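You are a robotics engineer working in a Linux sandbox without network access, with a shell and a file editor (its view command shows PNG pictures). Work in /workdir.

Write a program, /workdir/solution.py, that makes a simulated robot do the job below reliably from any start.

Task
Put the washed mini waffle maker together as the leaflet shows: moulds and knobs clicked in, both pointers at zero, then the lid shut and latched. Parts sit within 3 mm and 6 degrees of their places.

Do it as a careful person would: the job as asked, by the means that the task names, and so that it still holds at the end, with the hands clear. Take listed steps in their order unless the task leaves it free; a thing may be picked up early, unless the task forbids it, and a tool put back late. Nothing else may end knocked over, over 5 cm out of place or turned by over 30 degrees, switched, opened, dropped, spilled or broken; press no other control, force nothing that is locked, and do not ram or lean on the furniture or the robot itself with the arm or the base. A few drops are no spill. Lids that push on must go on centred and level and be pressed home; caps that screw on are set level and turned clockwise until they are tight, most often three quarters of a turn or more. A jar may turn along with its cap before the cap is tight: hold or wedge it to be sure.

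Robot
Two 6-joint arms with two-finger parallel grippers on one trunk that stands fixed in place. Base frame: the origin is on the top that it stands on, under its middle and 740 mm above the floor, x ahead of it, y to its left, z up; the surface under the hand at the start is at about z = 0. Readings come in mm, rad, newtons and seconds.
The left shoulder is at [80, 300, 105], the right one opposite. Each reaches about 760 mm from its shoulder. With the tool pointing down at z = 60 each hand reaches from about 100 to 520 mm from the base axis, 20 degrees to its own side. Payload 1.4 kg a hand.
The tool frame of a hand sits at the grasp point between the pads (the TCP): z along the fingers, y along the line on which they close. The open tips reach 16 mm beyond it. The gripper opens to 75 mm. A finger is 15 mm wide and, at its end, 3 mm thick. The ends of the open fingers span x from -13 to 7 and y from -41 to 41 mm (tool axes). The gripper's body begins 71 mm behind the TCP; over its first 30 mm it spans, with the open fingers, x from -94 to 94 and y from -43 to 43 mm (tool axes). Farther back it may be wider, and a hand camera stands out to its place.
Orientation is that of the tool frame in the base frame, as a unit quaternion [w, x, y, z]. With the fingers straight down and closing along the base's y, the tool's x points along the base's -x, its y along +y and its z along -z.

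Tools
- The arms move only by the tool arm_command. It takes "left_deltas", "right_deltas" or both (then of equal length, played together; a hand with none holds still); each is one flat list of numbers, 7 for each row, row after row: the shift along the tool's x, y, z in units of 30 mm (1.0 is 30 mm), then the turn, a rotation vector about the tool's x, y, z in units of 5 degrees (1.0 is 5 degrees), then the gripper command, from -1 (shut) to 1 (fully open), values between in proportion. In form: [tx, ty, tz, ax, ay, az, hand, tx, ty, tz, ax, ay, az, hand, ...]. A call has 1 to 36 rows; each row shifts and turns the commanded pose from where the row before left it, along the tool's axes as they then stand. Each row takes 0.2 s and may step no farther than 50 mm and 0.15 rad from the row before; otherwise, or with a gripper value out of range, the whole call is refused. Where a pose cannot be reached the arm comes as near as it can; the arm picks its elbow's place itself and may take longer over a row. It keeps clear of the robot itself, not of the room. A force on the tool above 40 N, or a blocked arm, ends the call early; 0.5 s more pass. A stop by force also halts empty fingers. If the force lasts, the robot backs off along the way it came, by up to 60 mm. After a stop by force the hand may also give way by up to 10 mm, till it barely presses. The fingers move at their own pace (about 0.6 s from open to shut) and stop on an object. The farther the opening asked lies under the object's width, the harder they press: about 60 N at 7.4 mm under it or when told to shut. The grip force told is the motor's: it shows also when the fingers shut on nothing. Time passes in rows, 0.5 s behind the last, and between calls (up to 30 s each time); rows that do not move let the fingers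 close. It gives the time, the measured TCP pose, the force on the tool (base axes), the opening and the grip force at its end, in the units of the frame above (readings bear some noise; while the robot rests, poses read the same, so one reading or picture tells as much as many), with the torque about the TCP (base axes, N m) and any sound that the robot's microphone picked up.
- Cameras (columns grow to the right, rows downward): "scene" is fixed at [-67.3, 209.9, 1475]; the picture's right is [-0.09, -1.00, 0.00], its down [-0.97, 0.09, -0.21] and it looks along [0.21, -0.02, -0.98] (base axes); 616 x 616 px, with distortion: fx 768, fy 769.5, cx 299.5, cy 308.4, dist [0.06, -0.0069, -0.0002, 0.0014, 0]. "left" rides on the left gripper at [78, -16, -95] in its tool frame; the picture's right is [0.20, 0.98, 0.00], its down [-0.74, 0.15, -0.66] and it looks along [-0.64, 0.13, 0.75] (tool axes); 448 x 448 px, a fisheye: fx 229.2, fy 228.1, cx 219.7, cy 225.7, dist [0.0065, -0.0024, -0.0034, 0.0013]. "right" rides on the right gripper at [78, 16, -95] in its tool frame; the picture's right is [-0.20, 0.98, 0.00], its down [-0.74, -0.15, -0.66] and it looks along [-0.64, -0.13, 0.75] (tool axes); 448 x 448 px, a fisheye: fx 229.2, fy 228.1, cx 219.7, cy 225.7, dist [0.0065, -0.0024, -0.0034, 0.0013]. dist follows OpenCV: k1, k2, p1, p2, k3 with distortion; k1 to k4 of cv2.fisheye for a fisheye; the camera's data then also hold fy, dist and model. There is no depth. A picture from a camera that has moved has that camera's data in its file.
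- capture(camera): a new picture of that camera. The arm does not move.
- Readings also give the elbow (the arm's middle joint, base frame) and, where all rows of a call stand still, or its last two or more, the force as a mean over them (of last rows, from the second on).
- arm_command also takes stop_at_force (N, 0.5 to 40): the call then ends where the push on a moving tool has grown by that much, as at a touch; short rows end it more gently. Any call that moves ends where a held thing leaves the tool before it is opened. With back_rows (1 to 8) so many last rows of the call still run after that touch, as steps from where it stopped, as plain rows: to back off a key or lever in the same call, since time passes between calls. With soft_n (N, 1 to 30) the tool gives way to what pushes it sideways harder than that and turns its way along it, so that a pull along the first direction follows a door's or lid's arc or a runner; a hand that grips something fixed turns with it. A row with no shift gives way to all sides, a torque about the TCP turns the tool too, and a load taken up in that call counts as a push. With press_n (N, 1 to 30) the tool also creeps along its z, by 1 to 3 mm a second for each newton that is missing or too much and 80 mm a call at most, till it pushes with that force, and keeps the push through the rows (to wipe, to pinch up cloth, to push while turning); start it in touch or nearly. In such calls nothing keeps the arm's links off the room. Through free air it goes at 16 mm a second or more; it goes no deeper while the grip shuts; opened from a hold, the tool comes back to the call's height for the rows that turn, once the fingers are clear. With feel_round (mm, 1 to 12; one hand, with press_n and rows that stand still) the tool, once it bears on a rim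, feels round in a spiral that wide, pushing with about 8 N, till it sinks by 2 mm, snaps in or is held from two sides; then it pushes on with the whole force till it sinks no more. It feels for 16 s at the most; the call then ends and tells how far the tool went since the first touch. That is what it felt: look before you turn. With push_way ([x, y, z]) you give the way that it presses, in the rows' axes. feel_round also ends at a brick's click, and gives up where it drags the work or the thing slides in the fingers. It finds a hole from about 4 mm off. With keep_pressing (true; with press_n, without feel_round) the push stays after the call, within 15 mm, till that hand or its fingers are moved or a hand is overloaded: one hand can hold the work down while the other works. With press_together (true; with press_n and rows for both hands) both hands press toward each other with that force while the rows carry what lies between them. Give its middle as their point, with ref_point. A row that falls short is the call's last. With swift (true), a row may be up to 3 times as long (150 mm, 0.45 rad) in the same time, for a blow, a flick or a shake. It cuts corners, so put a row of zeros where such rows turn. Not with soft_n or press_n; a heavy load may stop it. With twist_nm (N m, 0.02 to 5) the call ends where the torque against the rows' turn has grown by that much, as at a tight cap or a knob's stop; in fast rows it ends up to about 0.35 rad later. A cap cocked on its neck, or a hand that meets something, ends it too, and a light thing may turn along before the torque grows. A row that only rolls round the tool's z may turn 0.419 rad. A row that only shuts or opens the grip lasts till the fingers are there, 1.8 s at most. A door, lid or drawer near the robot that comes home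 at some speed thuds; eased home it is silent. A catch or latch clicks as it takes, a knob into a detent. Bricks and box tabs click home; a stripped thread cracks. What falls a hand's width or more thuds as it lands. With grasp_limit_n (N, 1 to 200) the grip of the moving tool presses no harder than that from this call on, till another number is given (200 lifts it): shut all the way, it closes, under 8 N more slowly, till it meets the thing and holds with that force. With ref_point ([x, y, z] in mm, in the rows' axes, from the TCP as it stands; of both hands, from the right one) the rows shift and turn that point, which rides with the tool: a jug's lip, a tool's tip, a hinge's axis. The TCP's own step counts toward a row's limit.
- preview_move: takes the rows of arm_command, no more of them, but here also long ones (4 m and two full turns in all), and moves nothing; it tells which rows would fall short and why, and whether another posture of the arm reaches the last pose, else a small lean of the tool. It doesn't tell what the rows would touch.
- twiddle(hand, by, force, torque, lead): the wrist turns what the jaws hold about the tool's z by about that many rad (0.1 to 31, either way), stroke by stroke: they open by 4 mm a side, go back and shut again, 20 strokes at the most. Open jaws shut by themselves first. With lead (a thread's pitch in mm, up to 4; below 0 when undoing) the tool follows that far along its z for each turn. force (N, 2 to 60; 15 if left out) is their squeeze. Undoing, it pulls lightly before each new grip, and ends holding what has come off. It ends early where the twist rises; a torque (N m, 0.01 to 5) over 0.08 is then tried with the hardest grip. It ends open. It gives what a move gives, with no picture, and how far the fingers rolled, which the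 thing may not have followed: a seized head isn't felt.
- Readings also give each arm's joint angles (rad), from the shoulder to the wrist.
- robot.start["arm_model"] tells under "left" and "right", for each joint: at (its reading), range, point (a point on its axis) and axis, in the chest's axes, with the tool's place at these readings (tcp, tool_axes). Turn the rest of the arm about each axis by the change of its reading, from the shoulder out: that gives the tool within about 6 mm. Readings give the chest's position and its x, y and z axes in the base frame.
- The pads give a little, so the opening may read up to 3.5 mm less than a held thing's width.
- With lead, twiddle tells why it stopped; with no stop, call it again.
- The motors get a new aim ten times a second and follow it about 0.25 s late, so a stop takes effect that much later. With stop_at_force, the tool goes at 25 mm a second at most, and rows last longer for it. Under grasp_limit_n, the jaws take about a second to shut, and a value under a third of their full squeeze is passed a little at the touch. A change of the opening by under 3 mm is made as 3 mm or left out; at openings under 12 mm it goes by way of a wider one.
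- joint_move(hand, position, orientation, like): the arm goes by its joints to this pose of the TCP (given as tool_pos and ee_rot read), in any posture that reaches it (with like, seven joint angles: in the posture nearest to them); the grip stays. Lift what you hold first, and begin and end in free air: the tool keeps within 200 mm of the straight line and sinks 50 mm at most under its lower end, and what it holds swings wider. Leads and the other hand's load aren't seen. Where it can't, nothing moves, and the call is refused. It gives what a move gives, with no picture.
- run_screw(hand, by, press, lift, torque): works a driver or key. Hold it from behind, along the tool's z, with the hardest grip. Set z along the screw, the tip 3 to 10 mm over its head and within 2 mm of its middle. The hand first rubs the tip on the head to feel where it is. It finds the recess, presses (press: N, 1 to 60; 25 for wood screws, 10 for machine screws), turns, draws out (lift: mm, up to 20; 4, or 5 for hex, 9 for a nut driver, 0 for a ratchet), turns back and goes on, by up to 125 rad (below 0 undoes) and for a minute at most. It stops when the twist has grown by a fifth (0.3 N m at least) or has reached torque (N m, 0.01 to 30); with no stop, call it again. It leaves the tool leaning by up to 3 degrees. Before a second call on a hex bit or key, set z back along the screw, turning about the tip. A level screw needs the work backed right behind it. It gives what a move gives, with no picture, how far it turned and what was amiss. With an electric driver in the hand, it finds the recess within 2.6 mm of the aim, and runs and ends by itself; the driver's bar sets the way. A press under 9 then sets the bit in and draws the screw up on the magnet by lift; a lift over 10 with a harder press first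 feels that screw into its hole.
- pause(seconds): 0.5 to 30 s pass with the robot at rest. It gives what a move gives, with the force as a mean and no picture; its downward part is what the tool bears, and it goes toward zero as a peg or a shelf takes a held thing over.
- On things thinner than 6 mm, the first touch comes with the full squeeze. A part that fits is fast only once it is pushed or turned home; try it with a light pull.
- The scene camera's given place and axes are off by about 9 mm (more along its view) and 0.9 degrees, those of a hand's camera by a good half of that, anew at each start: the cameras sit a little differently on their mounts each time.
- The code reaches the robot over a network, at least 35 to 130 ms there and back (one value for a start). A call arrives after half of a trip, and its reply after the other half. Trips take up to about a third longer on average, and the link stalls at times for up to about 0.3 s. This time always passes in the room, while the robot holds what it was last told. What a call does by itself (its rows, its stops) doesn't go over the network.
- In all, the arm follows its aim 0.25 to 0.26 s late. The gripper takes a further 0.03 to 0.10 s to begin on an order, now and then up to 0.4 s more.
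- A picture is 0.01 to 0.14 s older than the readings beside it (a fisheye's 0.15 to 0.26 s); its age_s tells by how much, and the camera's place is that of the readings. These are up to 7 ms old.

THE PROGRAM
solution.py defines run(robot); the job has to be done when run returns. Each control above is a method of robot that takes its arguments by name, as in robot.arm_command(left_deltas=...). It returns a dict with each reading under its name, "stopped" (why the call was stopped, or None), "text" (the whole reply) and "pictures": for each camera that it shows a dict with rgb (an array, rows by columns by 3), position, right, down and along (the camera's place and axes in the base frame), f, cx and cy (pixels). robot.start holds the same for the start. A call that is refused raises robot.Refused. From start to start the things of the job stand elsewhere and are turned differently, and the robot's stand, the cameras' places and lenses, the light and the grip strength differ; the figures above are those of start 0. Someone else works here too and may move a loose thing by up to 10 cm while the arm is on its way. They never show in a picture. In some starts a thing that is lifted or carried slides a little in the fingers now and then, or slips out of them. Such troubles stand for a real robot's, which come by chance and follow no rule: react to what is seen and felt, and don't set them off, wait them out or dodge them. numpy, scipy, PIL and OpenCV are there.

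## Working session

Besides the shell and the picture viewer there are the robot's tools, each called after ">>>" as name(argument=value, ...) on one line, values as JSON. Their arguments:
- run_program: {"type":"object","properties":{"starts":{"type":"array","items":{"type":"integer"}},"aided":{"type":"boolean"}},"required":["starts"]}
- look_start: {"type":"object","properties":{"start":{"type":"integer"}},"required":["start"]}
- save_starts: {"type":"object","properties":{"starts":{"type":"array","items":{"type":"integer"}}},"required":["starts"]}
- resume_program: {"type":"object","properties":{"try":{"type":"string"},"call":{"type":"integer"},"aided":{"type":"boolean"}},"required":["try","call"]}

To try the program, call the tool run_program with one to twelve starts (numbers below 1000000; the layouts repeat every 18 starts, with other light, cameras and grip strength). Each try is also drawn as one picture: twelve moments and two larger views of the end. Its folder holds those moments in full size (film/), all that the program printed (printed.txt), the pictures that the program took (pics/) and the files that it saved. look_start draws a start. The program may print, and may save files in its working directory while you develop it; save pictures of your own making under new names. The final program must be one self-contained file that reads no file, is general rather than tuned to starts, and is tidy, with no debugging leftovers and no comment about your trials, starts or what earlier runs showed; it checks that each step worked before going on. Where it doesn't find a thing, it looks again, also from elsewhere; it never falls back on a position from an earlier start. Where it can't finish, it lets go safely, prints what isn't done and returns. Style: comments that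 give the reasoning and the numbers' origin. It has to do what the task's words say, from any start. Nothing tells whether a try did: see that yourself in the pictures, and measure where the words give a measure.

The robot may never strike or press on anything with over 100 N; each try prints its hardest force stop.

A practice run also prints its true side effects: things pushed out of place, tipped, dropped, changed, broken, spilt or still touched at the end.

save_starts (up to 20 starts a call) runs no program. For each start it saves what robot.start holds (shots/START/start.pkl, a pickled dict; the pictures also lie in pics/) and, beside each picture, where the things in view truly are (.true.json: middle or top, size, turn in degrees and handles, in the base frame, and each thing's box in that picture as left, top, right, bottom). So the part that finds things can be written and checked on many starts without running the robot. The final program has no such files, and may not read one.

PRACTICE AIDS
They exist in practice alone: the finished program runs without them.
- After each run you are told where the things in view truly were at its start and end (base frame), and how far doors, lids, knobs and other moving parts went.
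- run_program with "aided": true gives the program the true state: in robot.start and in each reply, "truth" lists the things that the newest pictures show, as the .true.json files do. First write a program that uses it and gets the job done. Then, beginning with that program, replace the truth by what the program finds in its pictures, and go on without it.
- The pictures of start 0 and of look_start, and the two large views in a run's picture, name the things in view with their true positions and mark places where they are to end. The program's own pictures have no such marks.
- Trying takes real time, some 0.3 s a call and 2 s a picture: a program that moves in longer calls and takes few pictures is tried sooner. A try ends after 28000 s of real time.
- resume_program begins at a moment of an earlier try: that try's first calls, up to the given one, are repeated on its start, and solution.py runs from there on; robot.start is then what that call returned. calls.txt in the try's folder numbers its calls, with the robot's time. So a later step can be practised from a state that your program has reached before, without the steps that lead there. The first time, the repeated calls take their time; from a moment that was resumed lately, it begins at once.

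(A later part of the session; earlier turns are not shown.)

```bash
cd /workdir && wc -l src/*.py && cat src/10_geometry.py src/20_arm.py
```

```text
   108 src/10_geometry.py
   308 src/20_arm.py
   188 src/30_vision.py
   159 src/40_maker.py
   213 src/50_parts.py
    94 src/60_room.py
   221 src/70_plan.py
   516 src/80_job.py
   197 src/85_lid.py
  2004 total
import itertools

import cv2
import numpy as np
from scipy.ndimage import gaussian_filter1d, maximum_filter1d
from scipy.optimize import least_squares
from scipy.spatial.transform import Rotation


class Trouble(Exception):
    """A step did not work; the text says what was seen or felt."""


# --------------------------------------------------------------------------- geometry
# Poses are 4x4 matrices. Lengths are in mm; angles are in degrees unless marked as rad.

def rot(vector):
    """Rotation matrix of a rotation vector (rad)."""
    return cv2.Rodrigues(np.asarray(vector, float).reshape(3, 1))[0]


def frame(turn=np.eye(3), place=(0, 0, 0)):
    pose = np.eye(4)
    pose[:3, :3], pose[:3, 3] = turn, place
    return pose


def shift(x=0.0, y=0.0, z=0.0):
    return frame(place=(x, y, z))


def spin(x=0.0, y=0.0, z=0.0):
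    return frame(rot(np.radians([x, y, z])))


def inv(pose):
    return frame(pose[:3, :3].T, -pose[:3, :3].T @ pose[:3, 3])


def carry(pose, points):
    return np.asarray(points, float) @ pose[:3, :3].T + pose[:3, 3]


def from_six(six):
    """Pose from a shift and a rotation vector (rad)."""
    return frame(rot(six[3:]), six[:3])


def to_six(pose):
    return np.r_[pose[:3, 3], Rotation.from_matrix(pose[:3, :3]).as_rotvec()]


def yaw_of(pose):
    return np.degrees(np.arctan2(pose[1, 0], pose[0, 0]))


def wrap(angle, period=360.0):
    return (angle + period / 2) % period - period / 2


def flat(x, y, yaw=0.0, z=0.0):
    """Pose of a thing that stands level."""
    return shift(x, y, z) @ spin(z=yaw)


def gap(a, b):
    """Level distance between two poses."""
    return float(np.hypot(*(a[:2, 3] - b[:2, 3])))


def tool_down(place, yaw=0.0, pitch=0.0):
    """Tool pose with the fingers down, swung forward by pitch toward the heading yaw.
    The hand's camera then sits behind the fingers and looks along the heading."""
    return flat(place[0], place[1], yaw, place[2]) @ spin(y=180 - pitch)

# A solid is a box with rounded upright edges, as a row: the inverse of its middle's pose (12),
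# its half sizes (3) and the radius of the rounding.

def solid(pose, xs, ys, zs, radius=0.0):
    low, high = np.array([xs, ys, zs], float).T
    return np.r_[inv(pose @ shift(*(low + high) / 2))[:3].ravel(), (high - low) / 2, radius]


def within(solids, points):
    """The points in the axes of each solid."""
    rows = solids[:, :12].reshape(-1, 3, 4)
    return points @ rows[:, :, :3].transpose(0, 2, 1) + rows[:, None, :, 3]


def distances(solids, points):
    """Distance of each point from the nearest solid; negative inside one."""
    def corner(a, b):
        return np.hypot(np.maximum(a, 0), np.maximum(b, 0)) + np.minimum(np.maximum(a, b), 0)
    beyond, radius = np.abs(within(solids, points)) - solids[:, None, 12:15], solids[:, 15, None]
    return corner(corner(beyond[..., 0] + radius, beyond[..., 1] + radius) - radius, beyond[..., 2]).min(0)


def hidden(solids, eye, points):
    """Which points lie behind a solid as seen from the eye."""
    if not len(solids):
        return np.zeros(len(points), bool)
    start, half = within(solids, points), solids[:, None, 12:15]
    way = within(solids, eye[None]) - start + 1e-9
    a, b = (-half - start) / way, (half - start) / way
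    enter, leave = np.minimum(a, b).max(2), np.maximum(a, b).min(2)
    return ((enter < leave) & (leave > 0) & (enter < 1)).any(0)



# --------------------------------------------------------------------------- the arms

JOINTS = [0, 1, 3, 4, 5, 6]     # the readings list seven angles; the third is not a joint
# Friction lets each joint rest up to this far behind its command (rad). A joint that is always
# eased in from the same side lags by the same amount, so the tool repeats to about 0.5 mm.
# The elbow comes from the other side than the shoulder: their lags then cancel at the tool.
APPROACH = np.array([1, 1, -1, 1, 1, 1])
DEAD_BAND = np.array([0.006, 0.024, 0.013, 0.019, 0.016, 0.016])
BACK_OFF = -APPROACH * np.array([0.020, 0.060, 0.045, 0.050, 0.045, 0.045])
EASE = (0.6, 0.3, 0.13, 0.05, 0.015, 0.0)
STRAIGHT_ELBOW = 0.42           # rad; the arm is stretched out at 0.24
# The robot keeps these points of the hand (x, y, z) so far from the axis of the shoulder's housing,
# which stands 34 mm ahead of the foot's axis between z = 52 and 122 (measured with preview_move).
GUARDED = np.array([(74, -16, -92, 55), (-77, 29, -79, 73), (-65, -24, -77, 72), (-13, 40, -63, 58),
                    (-10, -43, -72, 54), (-3, -21, -16, 60), (-3, 21, -16, 60)], float)
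MIRROR = np.diag([1.0, -1.0, 1.0, 1.0])
LEFT_MOUNT = frame(rot(np.radians([-34.4, -28.0, 74.8])), (78, -16, -95.5))
MOUNT = {"left": LEFT_MOUNT, "right": MIRROR @ LEFT_MOUNT @ np.diag([-1.0, 1.0, 1.0, 1.0])}


class Kinematics:
    """The arm as its motors see it, from robot.start["arm_model"]."""

    def __init__(self, model, chest):
        self.rest = np.array(model["at"])[JOINTS]
        self.limits = np.array(model["range"])[JOINTS]
        self.limits[2, 0] = STRAIGHT_ELBOW
        self.points = np.array(model["point"])[JOINTS] + chest
        axes = np.array(model["axis"])[JOINTS]
        self.axes = axes / np.linalg.norm(axes, axis=1, keepdims=True)
        u, _, vt = np.linalg.svd(np.array(model["tool_axes"]).T)
        self.tool = frame(u @ vt, np.array(model["tcp"]) + chest)

    def chain(self, q):
        """The tool's pose, and each joint's axis with a point on it."""
        turn, place = np.eye(3), np.zeros(3)
        axes, points = np.zeros((6, 3)), np.zeros((6, 3))
        for i in range(6):
            axes[i], points[i] = turn @ self.axes[i], turn @ self.points[i] + place
            turn = turn @ rot(self.axes[i] * (q[i] - self.rest[i]))
            place = points[i] - turn @ self.points[i]
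        return frame(turn, place) @ self.tool, axes, points

    def forward(self, q, jacobian=False):
        pose, axes, points = self.chain(q)
        if jacobian:
            return pose, np.vstack([np.cross(axes, pose[:3, 3] - points).T, axes.T])
        return pose

    def inverse(self, pose, q):
        """Joint angles near q that give the pose, or None."""
        weight = np.array([1, 1, 1, 200, 200, 200.0])       # 200 mm: the wrist's length
        for _ in range(25):
            now, jacobian = self.forward(q, True)
            turn = Rotation.from_matrix(pose[:3, :3] @ now[:3, :3].T).as_rotvec()
            error = np.r_[pose[:3, 3] - now[:3, 3], turn] * weight
            if np.abs(error).max() < 0.01:
                return q
            jacobian *= weight[:, None]
            step = np.linalg.solve(jacobian.T @ jacobian + 4 * np.eye(6), jacobian.T @ error)
            q = q + step * min(1.0, 0.4 / np.abs(step).max())
            q[2] = max(q[2], 0.27)                          # keep the elbow up
        return None

    def room(self, q):
        """Least distance of a joint from its limit (rad)."""
        return min((q - self.limits[:, 0]).min(), (self.limits[:, 1] - q).min())


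class Arm:
    """One arm with its gripper and camera.

    The motors' readings are off by a constant for each joint and a small lean of the base, and
    the camera is off on its mount. These are measured from pictures; every pose that goes in or
    out of this class is a true one.
    """

    def __init__(self, robot, hand):
        self.robot, self.hand = robot, hand
        self.kin = Kinematics(robot.start["arm_model"][hand], np.array(robot.start["chest position"]))
        self.foot = self.kin.points[0, :2]
        self.offsets, self.base, self.mount = np.zeros(6), np.eye(4), MOUNT[hand]
        self.lag = APPROACH * DEAD_BAND
        self.opening, self.snaps, self.clicks = 75.0, 0, 0
        self.q = self.kin.rest
        self.aim = self.q_aim = None        # the command, which rows are relative to
        self.cut_short = False              # whether the robot has altered the command
        self.read(robot.start)

    # ---- model

    def model(self, q):
        return self.base @ self.kin.forward(q + self.offsets)

    @property
    def pose(self):
        return self.model(self.q)

    def joints(self, pose, margin=0.07):
        """Joint angles for a true pose, or None. The margin leaves room for BACK_OFF."""
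        guess = self.kin.rest.copy()
        way = pose[:2, 3] - self.foot
        guess[0] = -np.arctan2(way[1], way[0])
        guess[5] = np.radians(wrap(np.degrees(guess[0] + np.arctan2(-pose[0, 1], pose[1, 1]))))
        q = self.kin.inverse(inv(self.base) @ pose, guess)
        if q is None or self.kin.room(q - self.offsets) < margin:
            return None
        return q - self.offsets

    def leeway(self, q):
        """How far the hand is from the zone round the shoulder that the robot bars it from."""
        x, y, z = carry(spin(z=np.degrees(q[0])) @ shift(*-self.foot) @ self.kin.forward(q), GUARDED[:, :3]).T
        return (np.linalg.norm([x - 34, y, z - np.clip(z, 52, 122)], axis=0) - GUARDED[:, 3]).min()

    def outward(self, pose):
        """The level direction from the foot to a pose, and how far the pose lies inside 170 mm from the foot."""
        way = np.r_[pose[:2, 3] - self.foot, 0]
        return way / np.linalg.norm(way), max(170 - np.linalg.norm(way), 0)

    def above(self, q, height):
        """Joint angles that lie this high over q and from which shoulder and elbow alone, each
        going its APPROACH way, bring the tool straight down to q."""
        for _ in range(4):
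            pose, jacobian = self.kin.forward(q + self.offsets, True)
            way = pose[:2, 3] - self.foot
            out = way @ jacobian[:2, 1:3] / np.linalg.norm(way)
            step = np.array([0, -1, np.clip(out[0] / out[1], 0, 0.6), 0, 0, 0])
            q = q + step * height / 4 / (jacobian[2] @ step)
        return q

    # ---- calls to the robot

    def call(self, control, **arguments):
        try:
            return self.read(getattr(self.robot, control)(**arguments))
        except self.robot.Refused as refusal:
            raise Trouble("the robot refused a move: %s" % refusal)

    def read(self, reply):
        self.reply = reply
        w, x, y, z = reply[self.hand + "_ee_rot"]
        self.reading = frame(Rotation.from_quat([x, y, z, w]).as_matrix(), reply[self.hand + "_tool_pos"])
        angles = np.array(reply[self.hand + "_joint angles"])[JOINTS]
        q = self.kin.inverse(self.reading, angles)      # the tool's place is the steadier reading
        self.q = angles if q is None else q
        self.width = reply[self.hand + "_gripper_width"]
        self.force = np.array(reply[self.hand + "_wrist_force"])
        heard = reply.get("text", "").partition("heard:")[2].partition("\n")[0]
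        self.snaps += "snap" in heard
        self.clicks += "click" in heard
        return reply

    def sync(self):
        """Make the command known again: stops and presses move it. Needs free air.
        Close to its shoulder the robot refuses this, so the hand then draws outward first."""
        for _ in range(5):
            q = np.clip(self.q, self.kin.limits[:, 0] + 0.01, self.kin.limits[:, 1] - 0.01)
            self.aim, self.q_aim, self.cut_short = self.kin.forward(q), q, False
            x, y, z, w = Rotation.from_matrix(self.aim[:3, :3]).as_quat()
            try:
                return self.call("joint_move", hand=self.hand, position=self.aim[:3, 3].tolist(),
                                 orientation=[float(w), float(x), float(y), float(z)])
            except Trouble:
                self.slide(self.outward(self.pose)[0] * 15 + [0, 0, 8], 2)
        raise Trouble("the robot finds no way for the %s arm" % self.hand)

    def send(self, steps, **options):
        """Play steps, each a shift and a rotation vector in the tool's axes, with the present opening."""
        grip = np.clip(self.opening / 37.5 - 1, -1, 1)
        rows = [[*step[:3] / 30, *np.degrees(step[3:]) / 5, grip] for step in steps]
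        for i in range(0, len(rows), 36):
            reply = self.call("arm_command", **{self.hand + "_deltas": np.ravel(rows[i:i + 36]).tolist()}, **options)
            self.cut_short |= "out of reach" in reply["text"]
            if reply["stopped"]:
                self.aim, self.q_aim = self.reading, self.q
                break
        return reply

    def play(self, path, **options):
        """Command a list of joint angles, a row for each, or more where the step is long."""
        steps = []
        for q in path:
            q = np.clip(q, self.kin.limits[:, 0] + 0.005, self.kin.limits[:, 1] - 0.005)
            six = to_six(inv(self.aim) @ self.kin.forward(q))
            count = int(max(np.linalg.norm(six[:3]) / 42, np.linalg.norm(six[3:]) / 0.13)) + 1
            for between in np.linspace(self.q_aim, q, count + 1)[1:]:
                pose = self.kin.forward(between)
                steps.append(to_six(inv(self.aim) @ pose))
                self.aim = pose
            self.q_aim = q
        return self.send(steps, **options)

    def move(self, path, **options):
        """Play a path through free air."""
        reply = self.play(path, **options)
        if reply["stopped"]:
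            raise Trouble("the %s arm was stopped: %s" % (self.hand, reply["stopped"]))
        if self.cut_short:
            self.sync()
        return reply

    def grip(self, opening, rows=3, **options):
        self.opening = opening
        return self.send(np.zeros((rows, 6)), **options)

    # ---- moves

    def line(self, start, goal, step=12.0):
        """Joint path along a straight line between two true poses."""
        six = to_six(inv(start) @ goal)
        count = int(max(np.linalg.norm(six[:3]) / step, np.linalg.norm(six[3:]) / 0.1)) + 1
        path = [self.joints(start @ from_six(six * (i + 1) / count), 0.0) for i in range(count)]
        return [q for q in path if q is not None]

    def raised(self, q, height):
        """q lifted to at least this height; where the wrist is at its limit the tool tips up.
        Near the foot the way slants outward, away from the shoulder, once it is over the parts."""
        pose = self.model(q)
        if pose[2, 3] >= height:
            return q
        way, inside = self.outward(pose)
        lifted = shift(*way[:2] * np.clip(2 * (height - max(pose[2, 3], 44)), 0, inside), height - pose[2, 3]) @ pose
        high = self.kin.inverse(inv(self.base) @ lifted, q + self.offsets)
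        if high is not None and self.kin.room(high - self.offsets) > 0.01:
            return high - self.offsets
        if not inside:
            return self.above(q, height - pose[2, 3])
        for share in np.r_[np.linspace(0.2, 1, 5), 1]:      # by the three big joints alone
            miss = (pose + share * (lifted - pose) - self.model(q))[:3, 3]
            q = q + np.r_[np.linalg.solve(self.kin.forward(q + self.offsets, True)[1][:3, :3], miss), 0, 0, 0]
        return q

    def column(self, q, height):
        """Path from q straight up to the height."""
        return [q] + [self.raised(q, level) for level in np.arange(height, self.model(q)[2, 3], -15.0)[::-1]]

    def across(self, stations, height):
        """Path through these joint angles that nowhere sinks under the height."""
        return [self.raised(q, height) for a, b in zip(stations, stations[1:])
                for q in np.linspace(a, b, int(np.abs(b - a).max() / 0.09) + 2)[1:]]

    def settle(self, q, tolerance=np.inf, path=None):
        """Come to rest at q from the APPROACH side, learning the lag until the tool is within
        tolerance. The path, if any, leads to where the approach begins."""
        for attempt in range(5):
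            back = q + BACK_OFF
            if attempt or path is None:
                path = [(self.q_aim + back) / 2]
            self.move(path + [back, back] + [q + self.lag + (BACK_OFF - self.lag) * e for e in EASE])
            miss = np.linalg.norm(self.pose[:3, 3] - self.model(q)[:3, 3])
            if miss > 25:
                raise Trouble("the %s hand stays %.0f mm from its aim" % (self.hand, miss))
            usual = APPROACH * DEAD_BAND
            self.lag = np.clip(self.lag + 0.7 * (q - self.q), usual - 0.02, usual + 0.02)
            if miss < tolerance * (1 + attempt / 4):
                return
            if miss > 8:        # more than friction accounts for
                self.sync()

    def descend(self, q, **options):
        """From a settled pose given by above(), go down to q: the other joints stay stuck."""
        start, goal = self.q_aim.copy(), self.q_aim.copy()
        goal[1:3] = (q + self.lag)[1:3]
        return self.play([goal + (start - goal) * e for e in (0.85, 0.65, 0.45) + EASE[1:]], **options)

    def follow(self, path, slack, most=30.0, force=None):
        """Go along a joint path under a load; yields after each call how far the tool trails (mm).
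        The soft wrist gives way to the load, so the three big joints put the command ahead by what
        the tool trailed, up to most. While it trails by more than slack, a point is tried again."""
        lead, last = np.zeros(3), self.q
        for i, q in enumerate(path):
            friction, last = DEAD_BAND * np.tanh((q - last) / 0.004), q
            jacobian = self.kin.forward(q + self.offsets, True)[1]
            options = {} if force is None else {"grasp_limit_n": float(force[i])}
            for _ in range(3):
                goal = q + friction + np.r_[np.linalg.solve(jacobian[:3, :3], lead), 0, 0, 0]
                self.move(list(np.linspace(self.q_aim, goal, 4)[1:]), **options)
                trail = self.model(q)[:3, 3] - self.pose[:3, 3]
                lead = 0.95 * lead + 0.7 * trail
                lead *= min(1, most / np.linalg.norm(lead))
                yield np.linalg.norm(trail)
                if np.linalg.norm(trail) < slack:
                    break

    def slide(self, way, rows=1, **options):
        """Shift the command by way (base axes), in so many rows."""
        return self.send([np.r_[self.pose[:3, :3].T @ way / rows, 0, 0, 0]] * rows, **options)

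    def press(self, force, way=(0, 0, 0), rows=5, **options):
        """Bear straight down with the force, while the command shifts by way."""
        down = self.pose[:3, :3].T @ [0, 0, -1]
        return self.slide(np.array(way, float), rows, press_n=force, push_way=down.tolist(), **options)

    def rise(self, height):
        """Lift by this much. After a press the command lies deep below the tool, so it is raised
        in steps until the readings follow."""
        goal = self.pose[2, 3] + height
        for _ in range(14):
            if self.pose[2, 3] > goal:
                break
            way, inside = self.outward(self.pose)
            self.slide(way * min(inside, 20) * (self.pose[2, 3] > 40) + [0, 0, 16], 2)
        self.sync()

    def look(self):
        return View(self, self.robot.capture(camera=self.hand)["pictures"][self.hand])
```

```bash
cd /workdir && cat src/80_job.py
```

```text
# --------------------------------------------------------------------------- the job

CRUISE = 105.0              # the tool's height on the way: a held part clears the maker by 25 mm
FIRM = 200                  # the pads hold by friction of 0.4, so a push of 25 N needs the full grip
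GENTLE = 20
LID_GRIP = 25
WALL_ROOM = 158.0           # from the maker's middle: what the hand needs to ease the lid home
MOST_PULL = 38.0            # the maker may not end 50 mm from where it stood
# Places to look from, high over whatever lies on the table: distance and direction from the arm's
# foot, swing of the heading, pitch, height, opening. The openings differ for calibrate_mount.
SURVEY = [(210, 20, 0, -15, 135, 50), (175, -10, 80, 0, 125, 75), (210, -35, 0, -15, 135, 75), (230, -60, 0, 0, 135, 25),
          (250, -78, 0, 0, 135, 75), (410, -68, 0, 0, 135, 50), (470, -45, 45, 0, 150, 0),
          (490, -32, -20, 0, 160, 0), (380, -42, 0, 0, 135, 75), (260, 4, -4, 3, 130, 75)]
# Places to look at the maker from, in its frame: place, heading, pitch.
MAKER_VIEWS = [((0, -40, 130), 0, 12), ((-170, -50, 120), 15, 0), ((-60, -75, 120), -65, 0),
               ((-30, -190, 110), 55, 0), ((10, -130, 170), 10, 25)]


def note(*words):
    pass


class Job:
    def __init__(self, robot):
        self.arm = Arm(robot, "left")
        self.room = Room(self.arm.foot)
        self.held = None            # the part in the fingers, in the tool's frame
        self.gripped = None         # its pose there when the fingers shut on it
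        self.source = None          # joint angles at which it can be set down again
        self.flap, self.latched = 0.0, False
        self.pulled = 0.0           # how far the maker has been drawn from the wall

    # ---- getting about

    def go(self, q, tolerance=np.inf):
        """Travel to q at a safe height. Where the direct way is tight, the wrist does its turning
        at a hub in front of the foot."""
        arm, solids = self.arm, self.room.solids()
        height = CRUISE + 35 * bool(self.room.lid)      # the shut lid stands 101 mm high
        up, down = arm.column(arm.q, height), arm.column(q + BACK_OFF, height)
        hub = arm.joints(tool_down((*(arm.foot + [280, -60]), CRUISE + 20), -12, 10))
        hubs = [np.r_[hub[:4], end[4:]] for end in (up[-1], down[-1])]
        best = (-np.inf, None)
        for stations in ([], hubs[:1], hubs[1:], hubs, [hub]):
            path = arm.across([up[-1], *stations, down[-1]], height)
            free = [clearance(arm, at, max(arm.opening, arm.width), solids, self.held) for at in [up[-1]] + path]
            best = max(best, (min(free), path), key=lambda option: option[0])
            if min(free) >= min(10, free[0] - 0.5, free[-1] - 0.5):
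                best = (min(free), path)
                break
        arm.settle(q, tolerance, up[1:] + best[1] + down[-2::-1])

    def reach(self, pose, margin=0.03):
        q = self.arm.joints(pose, margin)
        if q is None:
            raise Trouble("the arm does not reach (%.0f, %.0f, %.0f)" % tuple(pose[:3, 3]))
        return q

    def let_go(self, opening):
        """Take the load off the fingers, so that they don't jump, then open them."""
        self.arm.move([(self.arm.q_aim + self.arm.q) / 2, self.arm.q])
        self.arm.grip(opening)

    def look_from(self, place, heading, pitch):
        """A view from a pose, with more pitch if it takes that to reach; None if there's no room."""
        solids = self.room.solids()
        for extra in range(0, 30, 3):
            q = self.arm.joints(tool_down(place, heading, pitch + extra))
            if q is not None and clearance(self.arm, q, 75, solids, self.held) > 8:
                self.go(q)
                return self.arm.look()
        return None

    def survey(self):
        views = []
        for radius, azimuth, swing, pitch, z, opening in SURVEY:
            self.arm.opening = opening if self.held is None else self.arm.opening
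            place = carry(flat(*self.arm.foot, azimuth), (radius, 0, z))
            views.append(self.look_from(place, azimuth + swing, pitch))
        return [view for view in views + [self.look_into_gap()] if view]

    def maker_views(self):
        """Views of the maker from several sides."""
        for place, heading, pitch in MAKER_VIEWS:
            view = self.look_from(carry(self.room.maker, place), yaw_of(self.room.maker) + heading, pitch)
            if view:
                yield view

    def look_into_gap(self):
        if self.room.gap is not None:
            self.arm.opening = 75
            return self.look_from((*(self.room.gap - [15, 0]), 125), -15, 12)

    # ---- getting to know the place

    def explore(self):
        arm, room = self.arm, self.room
        arm.sync()
        views = self.survey()
        calibrate_mount(arm, views)
        room.maker = self.find_maker(views[-1])
        for _ in range(3):      # a maker that is moved meanwhile spoils the round
            near, sightings = [], []
            for view in self.maker_views():
                fit = Fit(lambda pose: [maker_sight(view, pose)], room.maker, (20, 20, 20, 5, 5, 5), (10, 6, 4, 3, 2, 2))
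                if fit.share < 0.7:
                    fit = search_maker(view)
                if fit.share > 0.6:
                    near.append(view)
                    sightings.append((view.q, inv(fit.pose) @ view.camera))
                    room.maker, error = calibrate_arm(arm, sightings)
            note("calibrated", len(sightings), error)
            if len(sightings) > 2 and error < 2:
                break
        else:
            raise Trouble("the views of the maker do not agree")
        room.add_wall(*find_wall(views + near, room.maker)[1:])
        room.add_leaflets(*find_leaflets(views + near, room.maker, room.wall))
        note("maker", room.maker[:2, 3], yaw_of(room.maker), "wall", room.wall)
        for view in filter(None, views + near + [self.look_into_gap()]):
            self.take_stock(view)
        note(*[(part.kind.name[:4], *part.pose[:2, 3].round(), round(part.weight, 1)) for part in room.loose])

    def find_maker(self, view):
        """Search for the maker in this view, and else from other places over the bench."""
        for x, y in ((330, 340), (380, 250), (280, 380), (300, 200)):
            fit = view and search_maker(view, self.room.seated, self.held)
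            if fit and fit.share > 0.55 and fit.count > 60:
                return flat(*fit.pose[:2, 3], yaw_of(fit.pose))
            view = self.look_from((x, y, 130), 0, 3)
        raise Trouble("the waffle maker is not to be seen")

    def sight_maker(self, view):
        """The maker's pose as this view has it, or None if it isn't where it was. What is left of
        the arm's errors is the same for the maker and the fingers, so it drops out."""
        room = self.room
        fit = Fit(lambda pose: [maker_sight(view, pose, room.seated, self.held)], room.maker, (6, 6, 3, 1, 1, 1.5),
                  (10, 6, 4, 3, 2, 2))
        note("  maker", fit.share, fit.count, to_six(inv(room.maker) @ fit.pose) * [1, 1, 1, 57, 57, 57], fit.error[:3])
        if fit.share < 0.5 or fit.count < 30:
            return None
        room.maker = flat(*fit.pose[:2, 3], yaw_of(fit.pose))
        return fit.pose

    def strays(self, view, kind):
        """What look like parts of this kind that lie unseated on the maker: on the rims, or on other
        parts. The maker has many edges, so these finds have no weight yet."""
        room, found = self.room, []
        known = [room.maker @ part.pose for part in room.seated if part.kind is kind]
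        for z in (FLOOR + 2, FLOOR + 14):
            for part in find_parts(view, np.array(room.fixed + room.maker_solids()), z):
                x, y, _ = carry(inv(room.maker), part.pose[:3, 3])
                if (part.kind is kind and part.weight > 0.8 and -160 < x < 110 and -270 < y < 85 and
                        all(gap(part.pose, pose) > 12 for pose in known)):
                    found.append(Part(kind, part.pose))
        return found

    def take_stock(self, view, fresh=False, stray=None):
        """Add what a view shows to the list of loose parts. A fresh view outweighs older ones.
        Parts of the stray kind are looked for on the maker, too."""
        room = self.room
        blockers = room.standing()
        found = find_parts(view, blockers)
        for part in self.strays(view, stray) if stray else ():
            if all(gap(part.pose, other.pose) > 20 or not other.on_maker for other in room.loose):
                room.loose.append(part)
        for part in room.loose if fresh else ():     # what should show and doesn't, has gone
            rim = part.outline() + [0, 0, part.kind.height]
            if (not part.on_maker and all(gap(part.pose, other.pose) > 25 for other in found) and view.shows(view.camera, rim).all() and
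                    gap(part.pose, view.camera) < 170 and not hidden(blockers, view.camera[:3, 3], rim).any()):
                part.weight = min(part.weight / 3, 1.0)
        for part in found:
            if part.weight > SURE:
                room.rightmost = min(room.rightmost, part.pose[1, 3])
            rivals = [other for other in room.loose if distances(other.solid()[None], part.pose[None, :3, 3])[0] < 10
                      or distances(part.solid()[None], other.pose[None, :3, 3])[0] < 10]
            for other in rivals:
                if other.kind is part.kind:
                    if other.weight > 2 * part.weight and not (fresh and part.weight > 0.8):
                        part.pose = other.pose
                    part.weight += other.weight
            if all(other.kind is part.kind or other.weight < part.weight or fresh and part.weight > 0.8
                   for other in rivals):
                room.loose = [other for other in room.loose if other not in rivals] + [part]
        return [part for part in found if part in room.loose]

    def inspect(self, part):
        """Look at a part from close by, from more than one side if need be. If it isn't there, it
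        is struck off. One on the maker has to show in the same place from two sides."""
        room, sighted, sure = self.room, [], part.weight > SURE and not part.on_maker
        self.arm.opening = 75
        for q in viewpoints(self.arm, room, part.pose[:3, 3], 3):
            self.go(q)
            view = self.arm.look()
            found = self.strays(view, part.kind) if part.on_maker else self.take_stock(view, fresh=True)
            found = [seen for seen in found if seen.kind is part.kind and gap(seen.pose, part.pose) < 30]
            if not found and sure:      # steel may mirror its surroundings so that it takes a hint to see it
                fit = fit_part(view, part.kind, part.pose, room.standing())
                note("  hint", part.kind.name, fit.share, fit.count, gap(fit.pose, part.pose))
                if fit.share > 0.55 and fit.count > 14:
                    part.pose, part.weight = flat(*fit.pose[:2, 3], yaw_of(fit.pose), fit.pose[2, 3]), 1.0
                    return part
            for seen in found:
                if not part.on_maker:
                    return seen
                if any(np.linalg.norm((seen.pose - other.pose)[:3, 3]) < 5 for other in sighted):
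                    part.pose, part.weight = seen.pose, 1.0
                    return part
            sighted += found
            if not sure and not sighted:      # a faint find is worth only one look
                break
        room.loose = [other for other in room.loose if other is not part]
        return None

    # ---- one part

    def choose(self, kind, seat):
        """A loose part of this kind that has just been seen, and a plan for it."""
        arm, room = self.arm, self.room
        searches, tried = 0, []
        for _ in range(20):
            # Those on the maker or by its handle come first, then those that lie handy; faint finds are last.
            handle = room.maker @ shift(y=-295)
            parts = sorted((part for part in room.loose if part.kind is kind and
                            all(gap(part.pose, pose) > 20 for pose in tried)),
                           key=lambda part: (not part.on_maker, part.weight < SURE, gap(part.pose, handle) > 70,
                                             abs(polar(arm, part.pose[:3, 3])[0] - 330)))
            if not parts:
                if searches == 1:
                    break
                searches += 1
                for view in self.survey():
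                    self.take_stock(view, fresh=True)
                for view in self.maker_views():
                    self.take_stock(view, fresh=True, stray=kind)
                continue
            part = next((part for part in parts if part.on_maker or
                         part.weight > SURE and plan_move(arm, room, part, seat, part).grip is not None), parts[0])
            part = self.inspect(part)
            if part is None:
                continue
            plan = plan_move(arm, room, part, seat, part)
            if plan.grip is not None:
                return part, plan
            if part.on_maker or not self.bring_near(part, seat):
                tried.append(part.pose)
        return None, None

    def refit(self, part):
        """Measure a part again from where the hand hovers; returns how far it was off."""
        room, view = self.room, self.arm.look()
        fit = fit_part(view, part.kind, part.pose, np.array(room.maker_solids()), (12, 8, 5, 3, 2, 2))
        note("  refit", fit.share, fit.count, to_six(inv(part.pose) @ fit.pose) * [1, 1, 1, 57, 57, 57])
        if fit.share < 0.5 or fit.count < 7:
            raise Trouble("the %s is not seen under the hand" % part.kind.name)
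        off, part.pose = gap(part.pose, fit.pose), flat(*fit.pose[:2, 3], yaw_of(fit.pose), fit.pose[2, 3])
        return off

    def come_down(self, part, offset, opening):
        """Bring the tool down to a pose in a part's frame, guided by the camera."""
        arm = self.arm
        arm.opening = opening
        self.go(arm.above(self.reach(part.pose @ offset), 22), 2)
        for _ in range(3):
            off = self.refit(part)
            q = self.reach(part.pose @ offset)
            arm.settle(arm.above(q, 22), 1)
            if off < 5:
                break
        if arm.descend(q)["stopped"]:
            raise Trouble("the fingers met something over the %s" % part.kind.name)
        return q

    def take_hold(self, part, pose, opening):
        arm = self.arm
        note("hold", part.kind.name, part.pose[:2, 3], opening, np.degrees(to_six(inv(part.pose @ tool_down((0, 0, 0))) @ pose)[3:]))
        self.come_down(part, inv(part.pose) @ pose, opening)
        if opening:
            arm.grip(0, 6, grasp_limit_n=GENTLE)
            note("  gripped", arm.width)
            if arm.width < part.kind.half[0]:
                raise Trouble("the fingers missed the %s" % part.kind.name)

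    def bring_near(self, part, seat):
        """Move a part that no grasp suits to a handier place; returns whether there was a way."""
        arm, room = self.arm, self.room

        def good(there):
            return plan_move(arm, room, there, seat, part).grip is not None

        lift = part.kind is not MOULD and not room.overhangs(part) and plan_lift(arm, room, part, good)
        if lift:
            pose, opening, squared, end = lift
            note("lift to", end[:2, 3])
            self.take_hold(part, pose, opening)
            self.gripped, self.source = inv(pose) @ squared, self.reach(end)
            self.held = Part(part.kind, self.gripped)
            room.loose.remove(part)
            self.put_back()
            return True
        drag = plan_drag(arm, room, part, good)
        if drag:
            self.drag(part, *drag)
        return bool(drag)

    def drag(self, part, pose, opening, way):
        arm = self.arm
        note("drag", way)
        self.take_hold(part, pose, opening)
        start, length = carry(arm.pose, TIP[:3, 3]), np.linalg.norm(way)
        for _ in range(8):
            left = length - (carry(arm.pose, TIP[:3, 3]) - start) @ way / length
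            note("  left", left, carry(arm.pose, TIP[:3, 3])[2] - part.pose[2, 3], arm.force)
            if left < 5 or arm.press(3, way * min(left, 60) / length, int(min(left, 60) / 6) + 2)["stopped"]:
                break
        part.pose = shift(*(carry(arm.pose, TIP[:3, 3]) - start)[:2]) @ part.pose
        if opening:
            self.let_go(opening)
        arm.rise(25)

    def pick(self, part, plan):
        arm, kind = self.arm, part.kind
        self.source = self.come_down(part, spin(z=plan.turn) @ plan.grip, min(plan.width + 12, 75))
        off = to_six(inv(arm.pose) @ part.pose @ spin(z=plan.turn) @ plan.grip)
        arm.grip(0, 6, grasp_limit_n=FIRM if kind.clicks else GENTLE)
        note("  gripped", arm.width, off * [1, 1, 1, 57, 57, 57])
        if abs(arm.width + 1 - plan.width) > 3.5:
            raise Trouble("the fingers closed to %.1f mm on the %s" % (arm.width, kind.name))
        # The pads centre the part and square it; only what is off in their own plane remains.
        self.gripped = from_six(off * [1, 0, 1, 0, 1, 0]) @ inv(plan.grip)
        self.held = Part(kind, self.gripped)
        self.room.loose.remove(part)

    def sight_held(self, view):
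        """Measure how the part sits in the fingers: it may slide and tip in the plane of the pads."""
        held, mount, pads = self.held, self.arm.mount, shift(z=12)
        inner = inv(pads) @ self.gripped

        # Only a mould shows enough edges to tell its distance from the camera; of the others it is
        # taken that they slide downward if at all.
        spread = (4, 1, 4, 1, 5, 1) if held.kind is MOULD else (0.7, 0.7, 2.5, 1, 1.5, 2)

        def fit_from(start, rim):
            def sights(pose):
                return [(view, mount, moved(inner, part_sight(view, mount, held.kind, pose @ inner, rim=rim)[2]))]
            return Fit(sights, pads, spread, (6, 4, 3, 2, 2), start)

        fits = [fit_from(start, rim) for start in (pads, held.pose @ inv(inner)) for rim in held.kind.rims]
        if max(fit.share for fit in fits) < 0.55:
            fits += [fit_from(shift(x * spread[0], 0, z) @ pads, rim)
                     for x in (-1, 0, 1) for z in (-4, 0, 4, 8) for rim in held.kind.rims]
        fit = max(fits, key=lambda fit: fit.count)
        off = to_six(inv(pads) @ fit.pose)
        note("  held", fit.share, fit.count, len(fits), off * [1, 1, 1, 57, 57, 57])
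        if fit.share < (0.42 if held.kind is MOULD else 0.3) or abs(np.degrees(off[4])) > 6:
            raise Trouble("the %s has shifted in the fingers" % held.kind.name)
        held.pose = fit.pose @ inner

    def line_up(self, goal):
        """Bring the held part HOVER over its seat; returns the joint angles that seat it and the
        maker's pose."""
        arm, room = self.arm, self.room
        self.go(arm.above(self.reach(room.maker @ goal @ inv(self.held.pose)), 35), 3)
        for _ in range(6):
            view = arm.look()
            self.sight_held(view)
            maker = self.sight_maker(view)
            if maker is None:
                room.maker = self.find_maker(view)
                self.go(arm.above(self.reach(room.maker @ goal @ inv(self.held.pose)), 35), 3)
                continue
            q = self.reach(maker @ goal @ inv(self.held.pose))
            miss = to_six(inv(arm.model(arm.above(q, HOVER))) @ arm.pose)
            miss = max(np.linalg.norm(miss[:3]), 40 * np.linalg.norm(miss[3:]))     # 40 mm: a part's corner
            if miss > 0.7:
                arm.settle(arm.above(q, HOVER), 0.6 if miss < 10 else 1.5)
            if miss < 4:
                return q, maker
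        raise Trouble("the %s does not come to rest over its seat" % self.held.kind.name)

    def put(self, plan):
        arm, kind = self.arm, self.held.kind
        # A part that stays on the rim is tried a little nearer and farther: the camera judges that worst.
        for nudge in (0, -1.2, 1.2):
            q, maker = self.line_up(plan.goal @ shift(*nudge * plan.grip[:2, 0]))
            snaps = arm.snaps
            arm.descend(q)

            def offset():
                return to_six(inv(maker @ plan.goal) @ arm.pose @ self.held.pose) * [1, 1, 1, 57, 57, 57]
            note("  down", offset())
            for force in (12, 20, 25, 30) if kind.clicks else (6,):
                if arm.snaps == snaps:
                    arm.press(force)
                    note("  press", force, offset(), arm.snaps - snaps)
            if arm.snaps > snaps if kind.clicks else offset()[2] < 2:
                break
            arm.rise(HOVER)
        else:
            raise Trouble("the %s does not go into its seat" % kind.name)
        if kind.clicks:
            arm.press(3)        # or the fingers would shoot down as they open
        arm.grip(plan.width + 8)
        self.held = None
        arm.rise(25)

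    def sits(self, view, parts):
        """Those of the parts that a view shows in their seats. The fit keeps the seat's height, so a part
        that rides on the rim seems shifted; the limits are well inside the task's 3 mm and 6 degrees."""
        maker, good = self.locate(view), []
        for part in parts:
            others = [other.solid(maker) for other in self.room.seated if other is not part]
            fit = fit_part(view, part.kind, maker @ part.pose, np.reshape(others, (-1, 16)), sink=0.3)
            off = inv(maker @ part.pose) @ fit.pose
            note("  sits", part.kind.name, fit.share, fit.count, off[:2, 3], yaw_of(off))
            if fit.share > 0.5 and fit.count > 7 and gap(off, np.eye(4)) < 2 and abs(yaw_of(off)) < 4.5:
                good.append(part)
        return good

    def second_look(self, part):
        """Whether a part is seen in its seat from one of two other places."""
        self.arm.opening = 75
        for q in viewpoints(self.arm, self.room, (self.room.maker @ part.pose)[:3, 3], 2):
            self.go(q)
            if self.sits(self.arm.look(), [part]):
                return True
        return False

    def put_back(self):
        """Set the held part down on the place that is kept for it."""
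        arm, pose = self.arm, self.arm.model(self.source) @ self.gripped
        self.go(arm.above(self.source, 25), 2)
        if arm.width < self.held.kind.half[0]:
            raise Trouble("the %s has slipped from the fingers" % self.held.kind.name)
        arm.descend(arm.above(self.source, 6))
        arm.press(3)
        arm.grip(min(arm.width + 12, 75))
        self.room.loose.append(Part(self.held.kind, pose, 1.0))
        self.held = None
        arm.rise(25)

    def recover(self):
        """After a trouble, get the hand free and empty. If a part has slipped out, look for it."""
        arm, lost = self.arm, None
        if self.held is not None:
            arm.grip(0)
            if arm.width < self.held.kind.half[0]:
                lost, self.held = Part(self.held.kind, arm.pose @ self.held.pose), None
        if self.held is None:
            arm.grip(min(arm.width + 10, 75))
        if arm.pose[2, 3] < CRUISE - 15:
            arm.rise(25)
        else:
            arm.sync()
        if self.held is not None:
            self.put_back()
        if lost is not None:
            note("LOST at", lost.pose[:3, 3], carry(inv(self.room.maker), lost.pose[:3, 3]))
            arm.opening = 75
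            for q in viewpoints(arm, self.room, np.r_[lost.pose[:2, 3], FLOOR], 2):
                self.go(q)
                self.take_stock(arm.look(), fresh=True, stray=lost.kind)

    def install(self, kind, seat):
        """Fill one seat, with further tries after a trouble."""
        troubled = False
        for _ in range(6):
            try:
                if troubled:
                    self.recover()
                troubled = False
                if cramped(self.arm, self.room, kind, seat):
                    self.make_room()
                part, plan = self.choose(kind, seat)
                if part is None:
                    break
                note(kind.name, seat[:2, 3], "from", part.pose[:2, 3], "cost", plan.cost, "pitch", np.degrees(np.arccos(-plan.grip[2, 2])))
                self.pick(part, plan)
                self.put(plan)
                part = Part(kind, plan.goal)
                if self.sits(self.arm.look(), [part]) or self.second_look(part) or kind.clicks:
                    self.room.seated.append(part)
                    return
                self.take_stock(self.arm.look(), fresh=True, stray=kind)
                raise Trouble("the %s is not seen in its seat" % kind.name)
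            except Trouble as trouble:
                print("Trying again:", trouble)
                note("TROUBLE", trouble)
                troubled = True
        raise Trouble("a %s could not be put into its seat" % kind.name)

    def empty_seats(self):
        return [(kind, seat) for kind, seat in SEATS if all(gap(seat, part.pose) > 5 for part in self.room.seated)]

    def review(self):
        """Look once more at the parts that merely stand in their seats, and strike off those that have left them."""
        self.arm.opening = 75
        doubtful = [part for part in self.room.seated if not part.kind.clicks]
        for view in self.maker_views():
            good = self.sits(view, doubtful)
            doubtful = [part for part in doubtful if part not in good]
            if not doubtful:
                return
        for part in doubtful:
            if not self.second_look(part):
                self.room.seated.remove(part)

    def assemble(self):
        for _ in range(3):
            for kind, seat in self.empty_seats():
                self.install(kind, seat)
            self.review()
            if not self.empty_seats():
                return
        raise Trouble("not all parts stay in their seats")
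```

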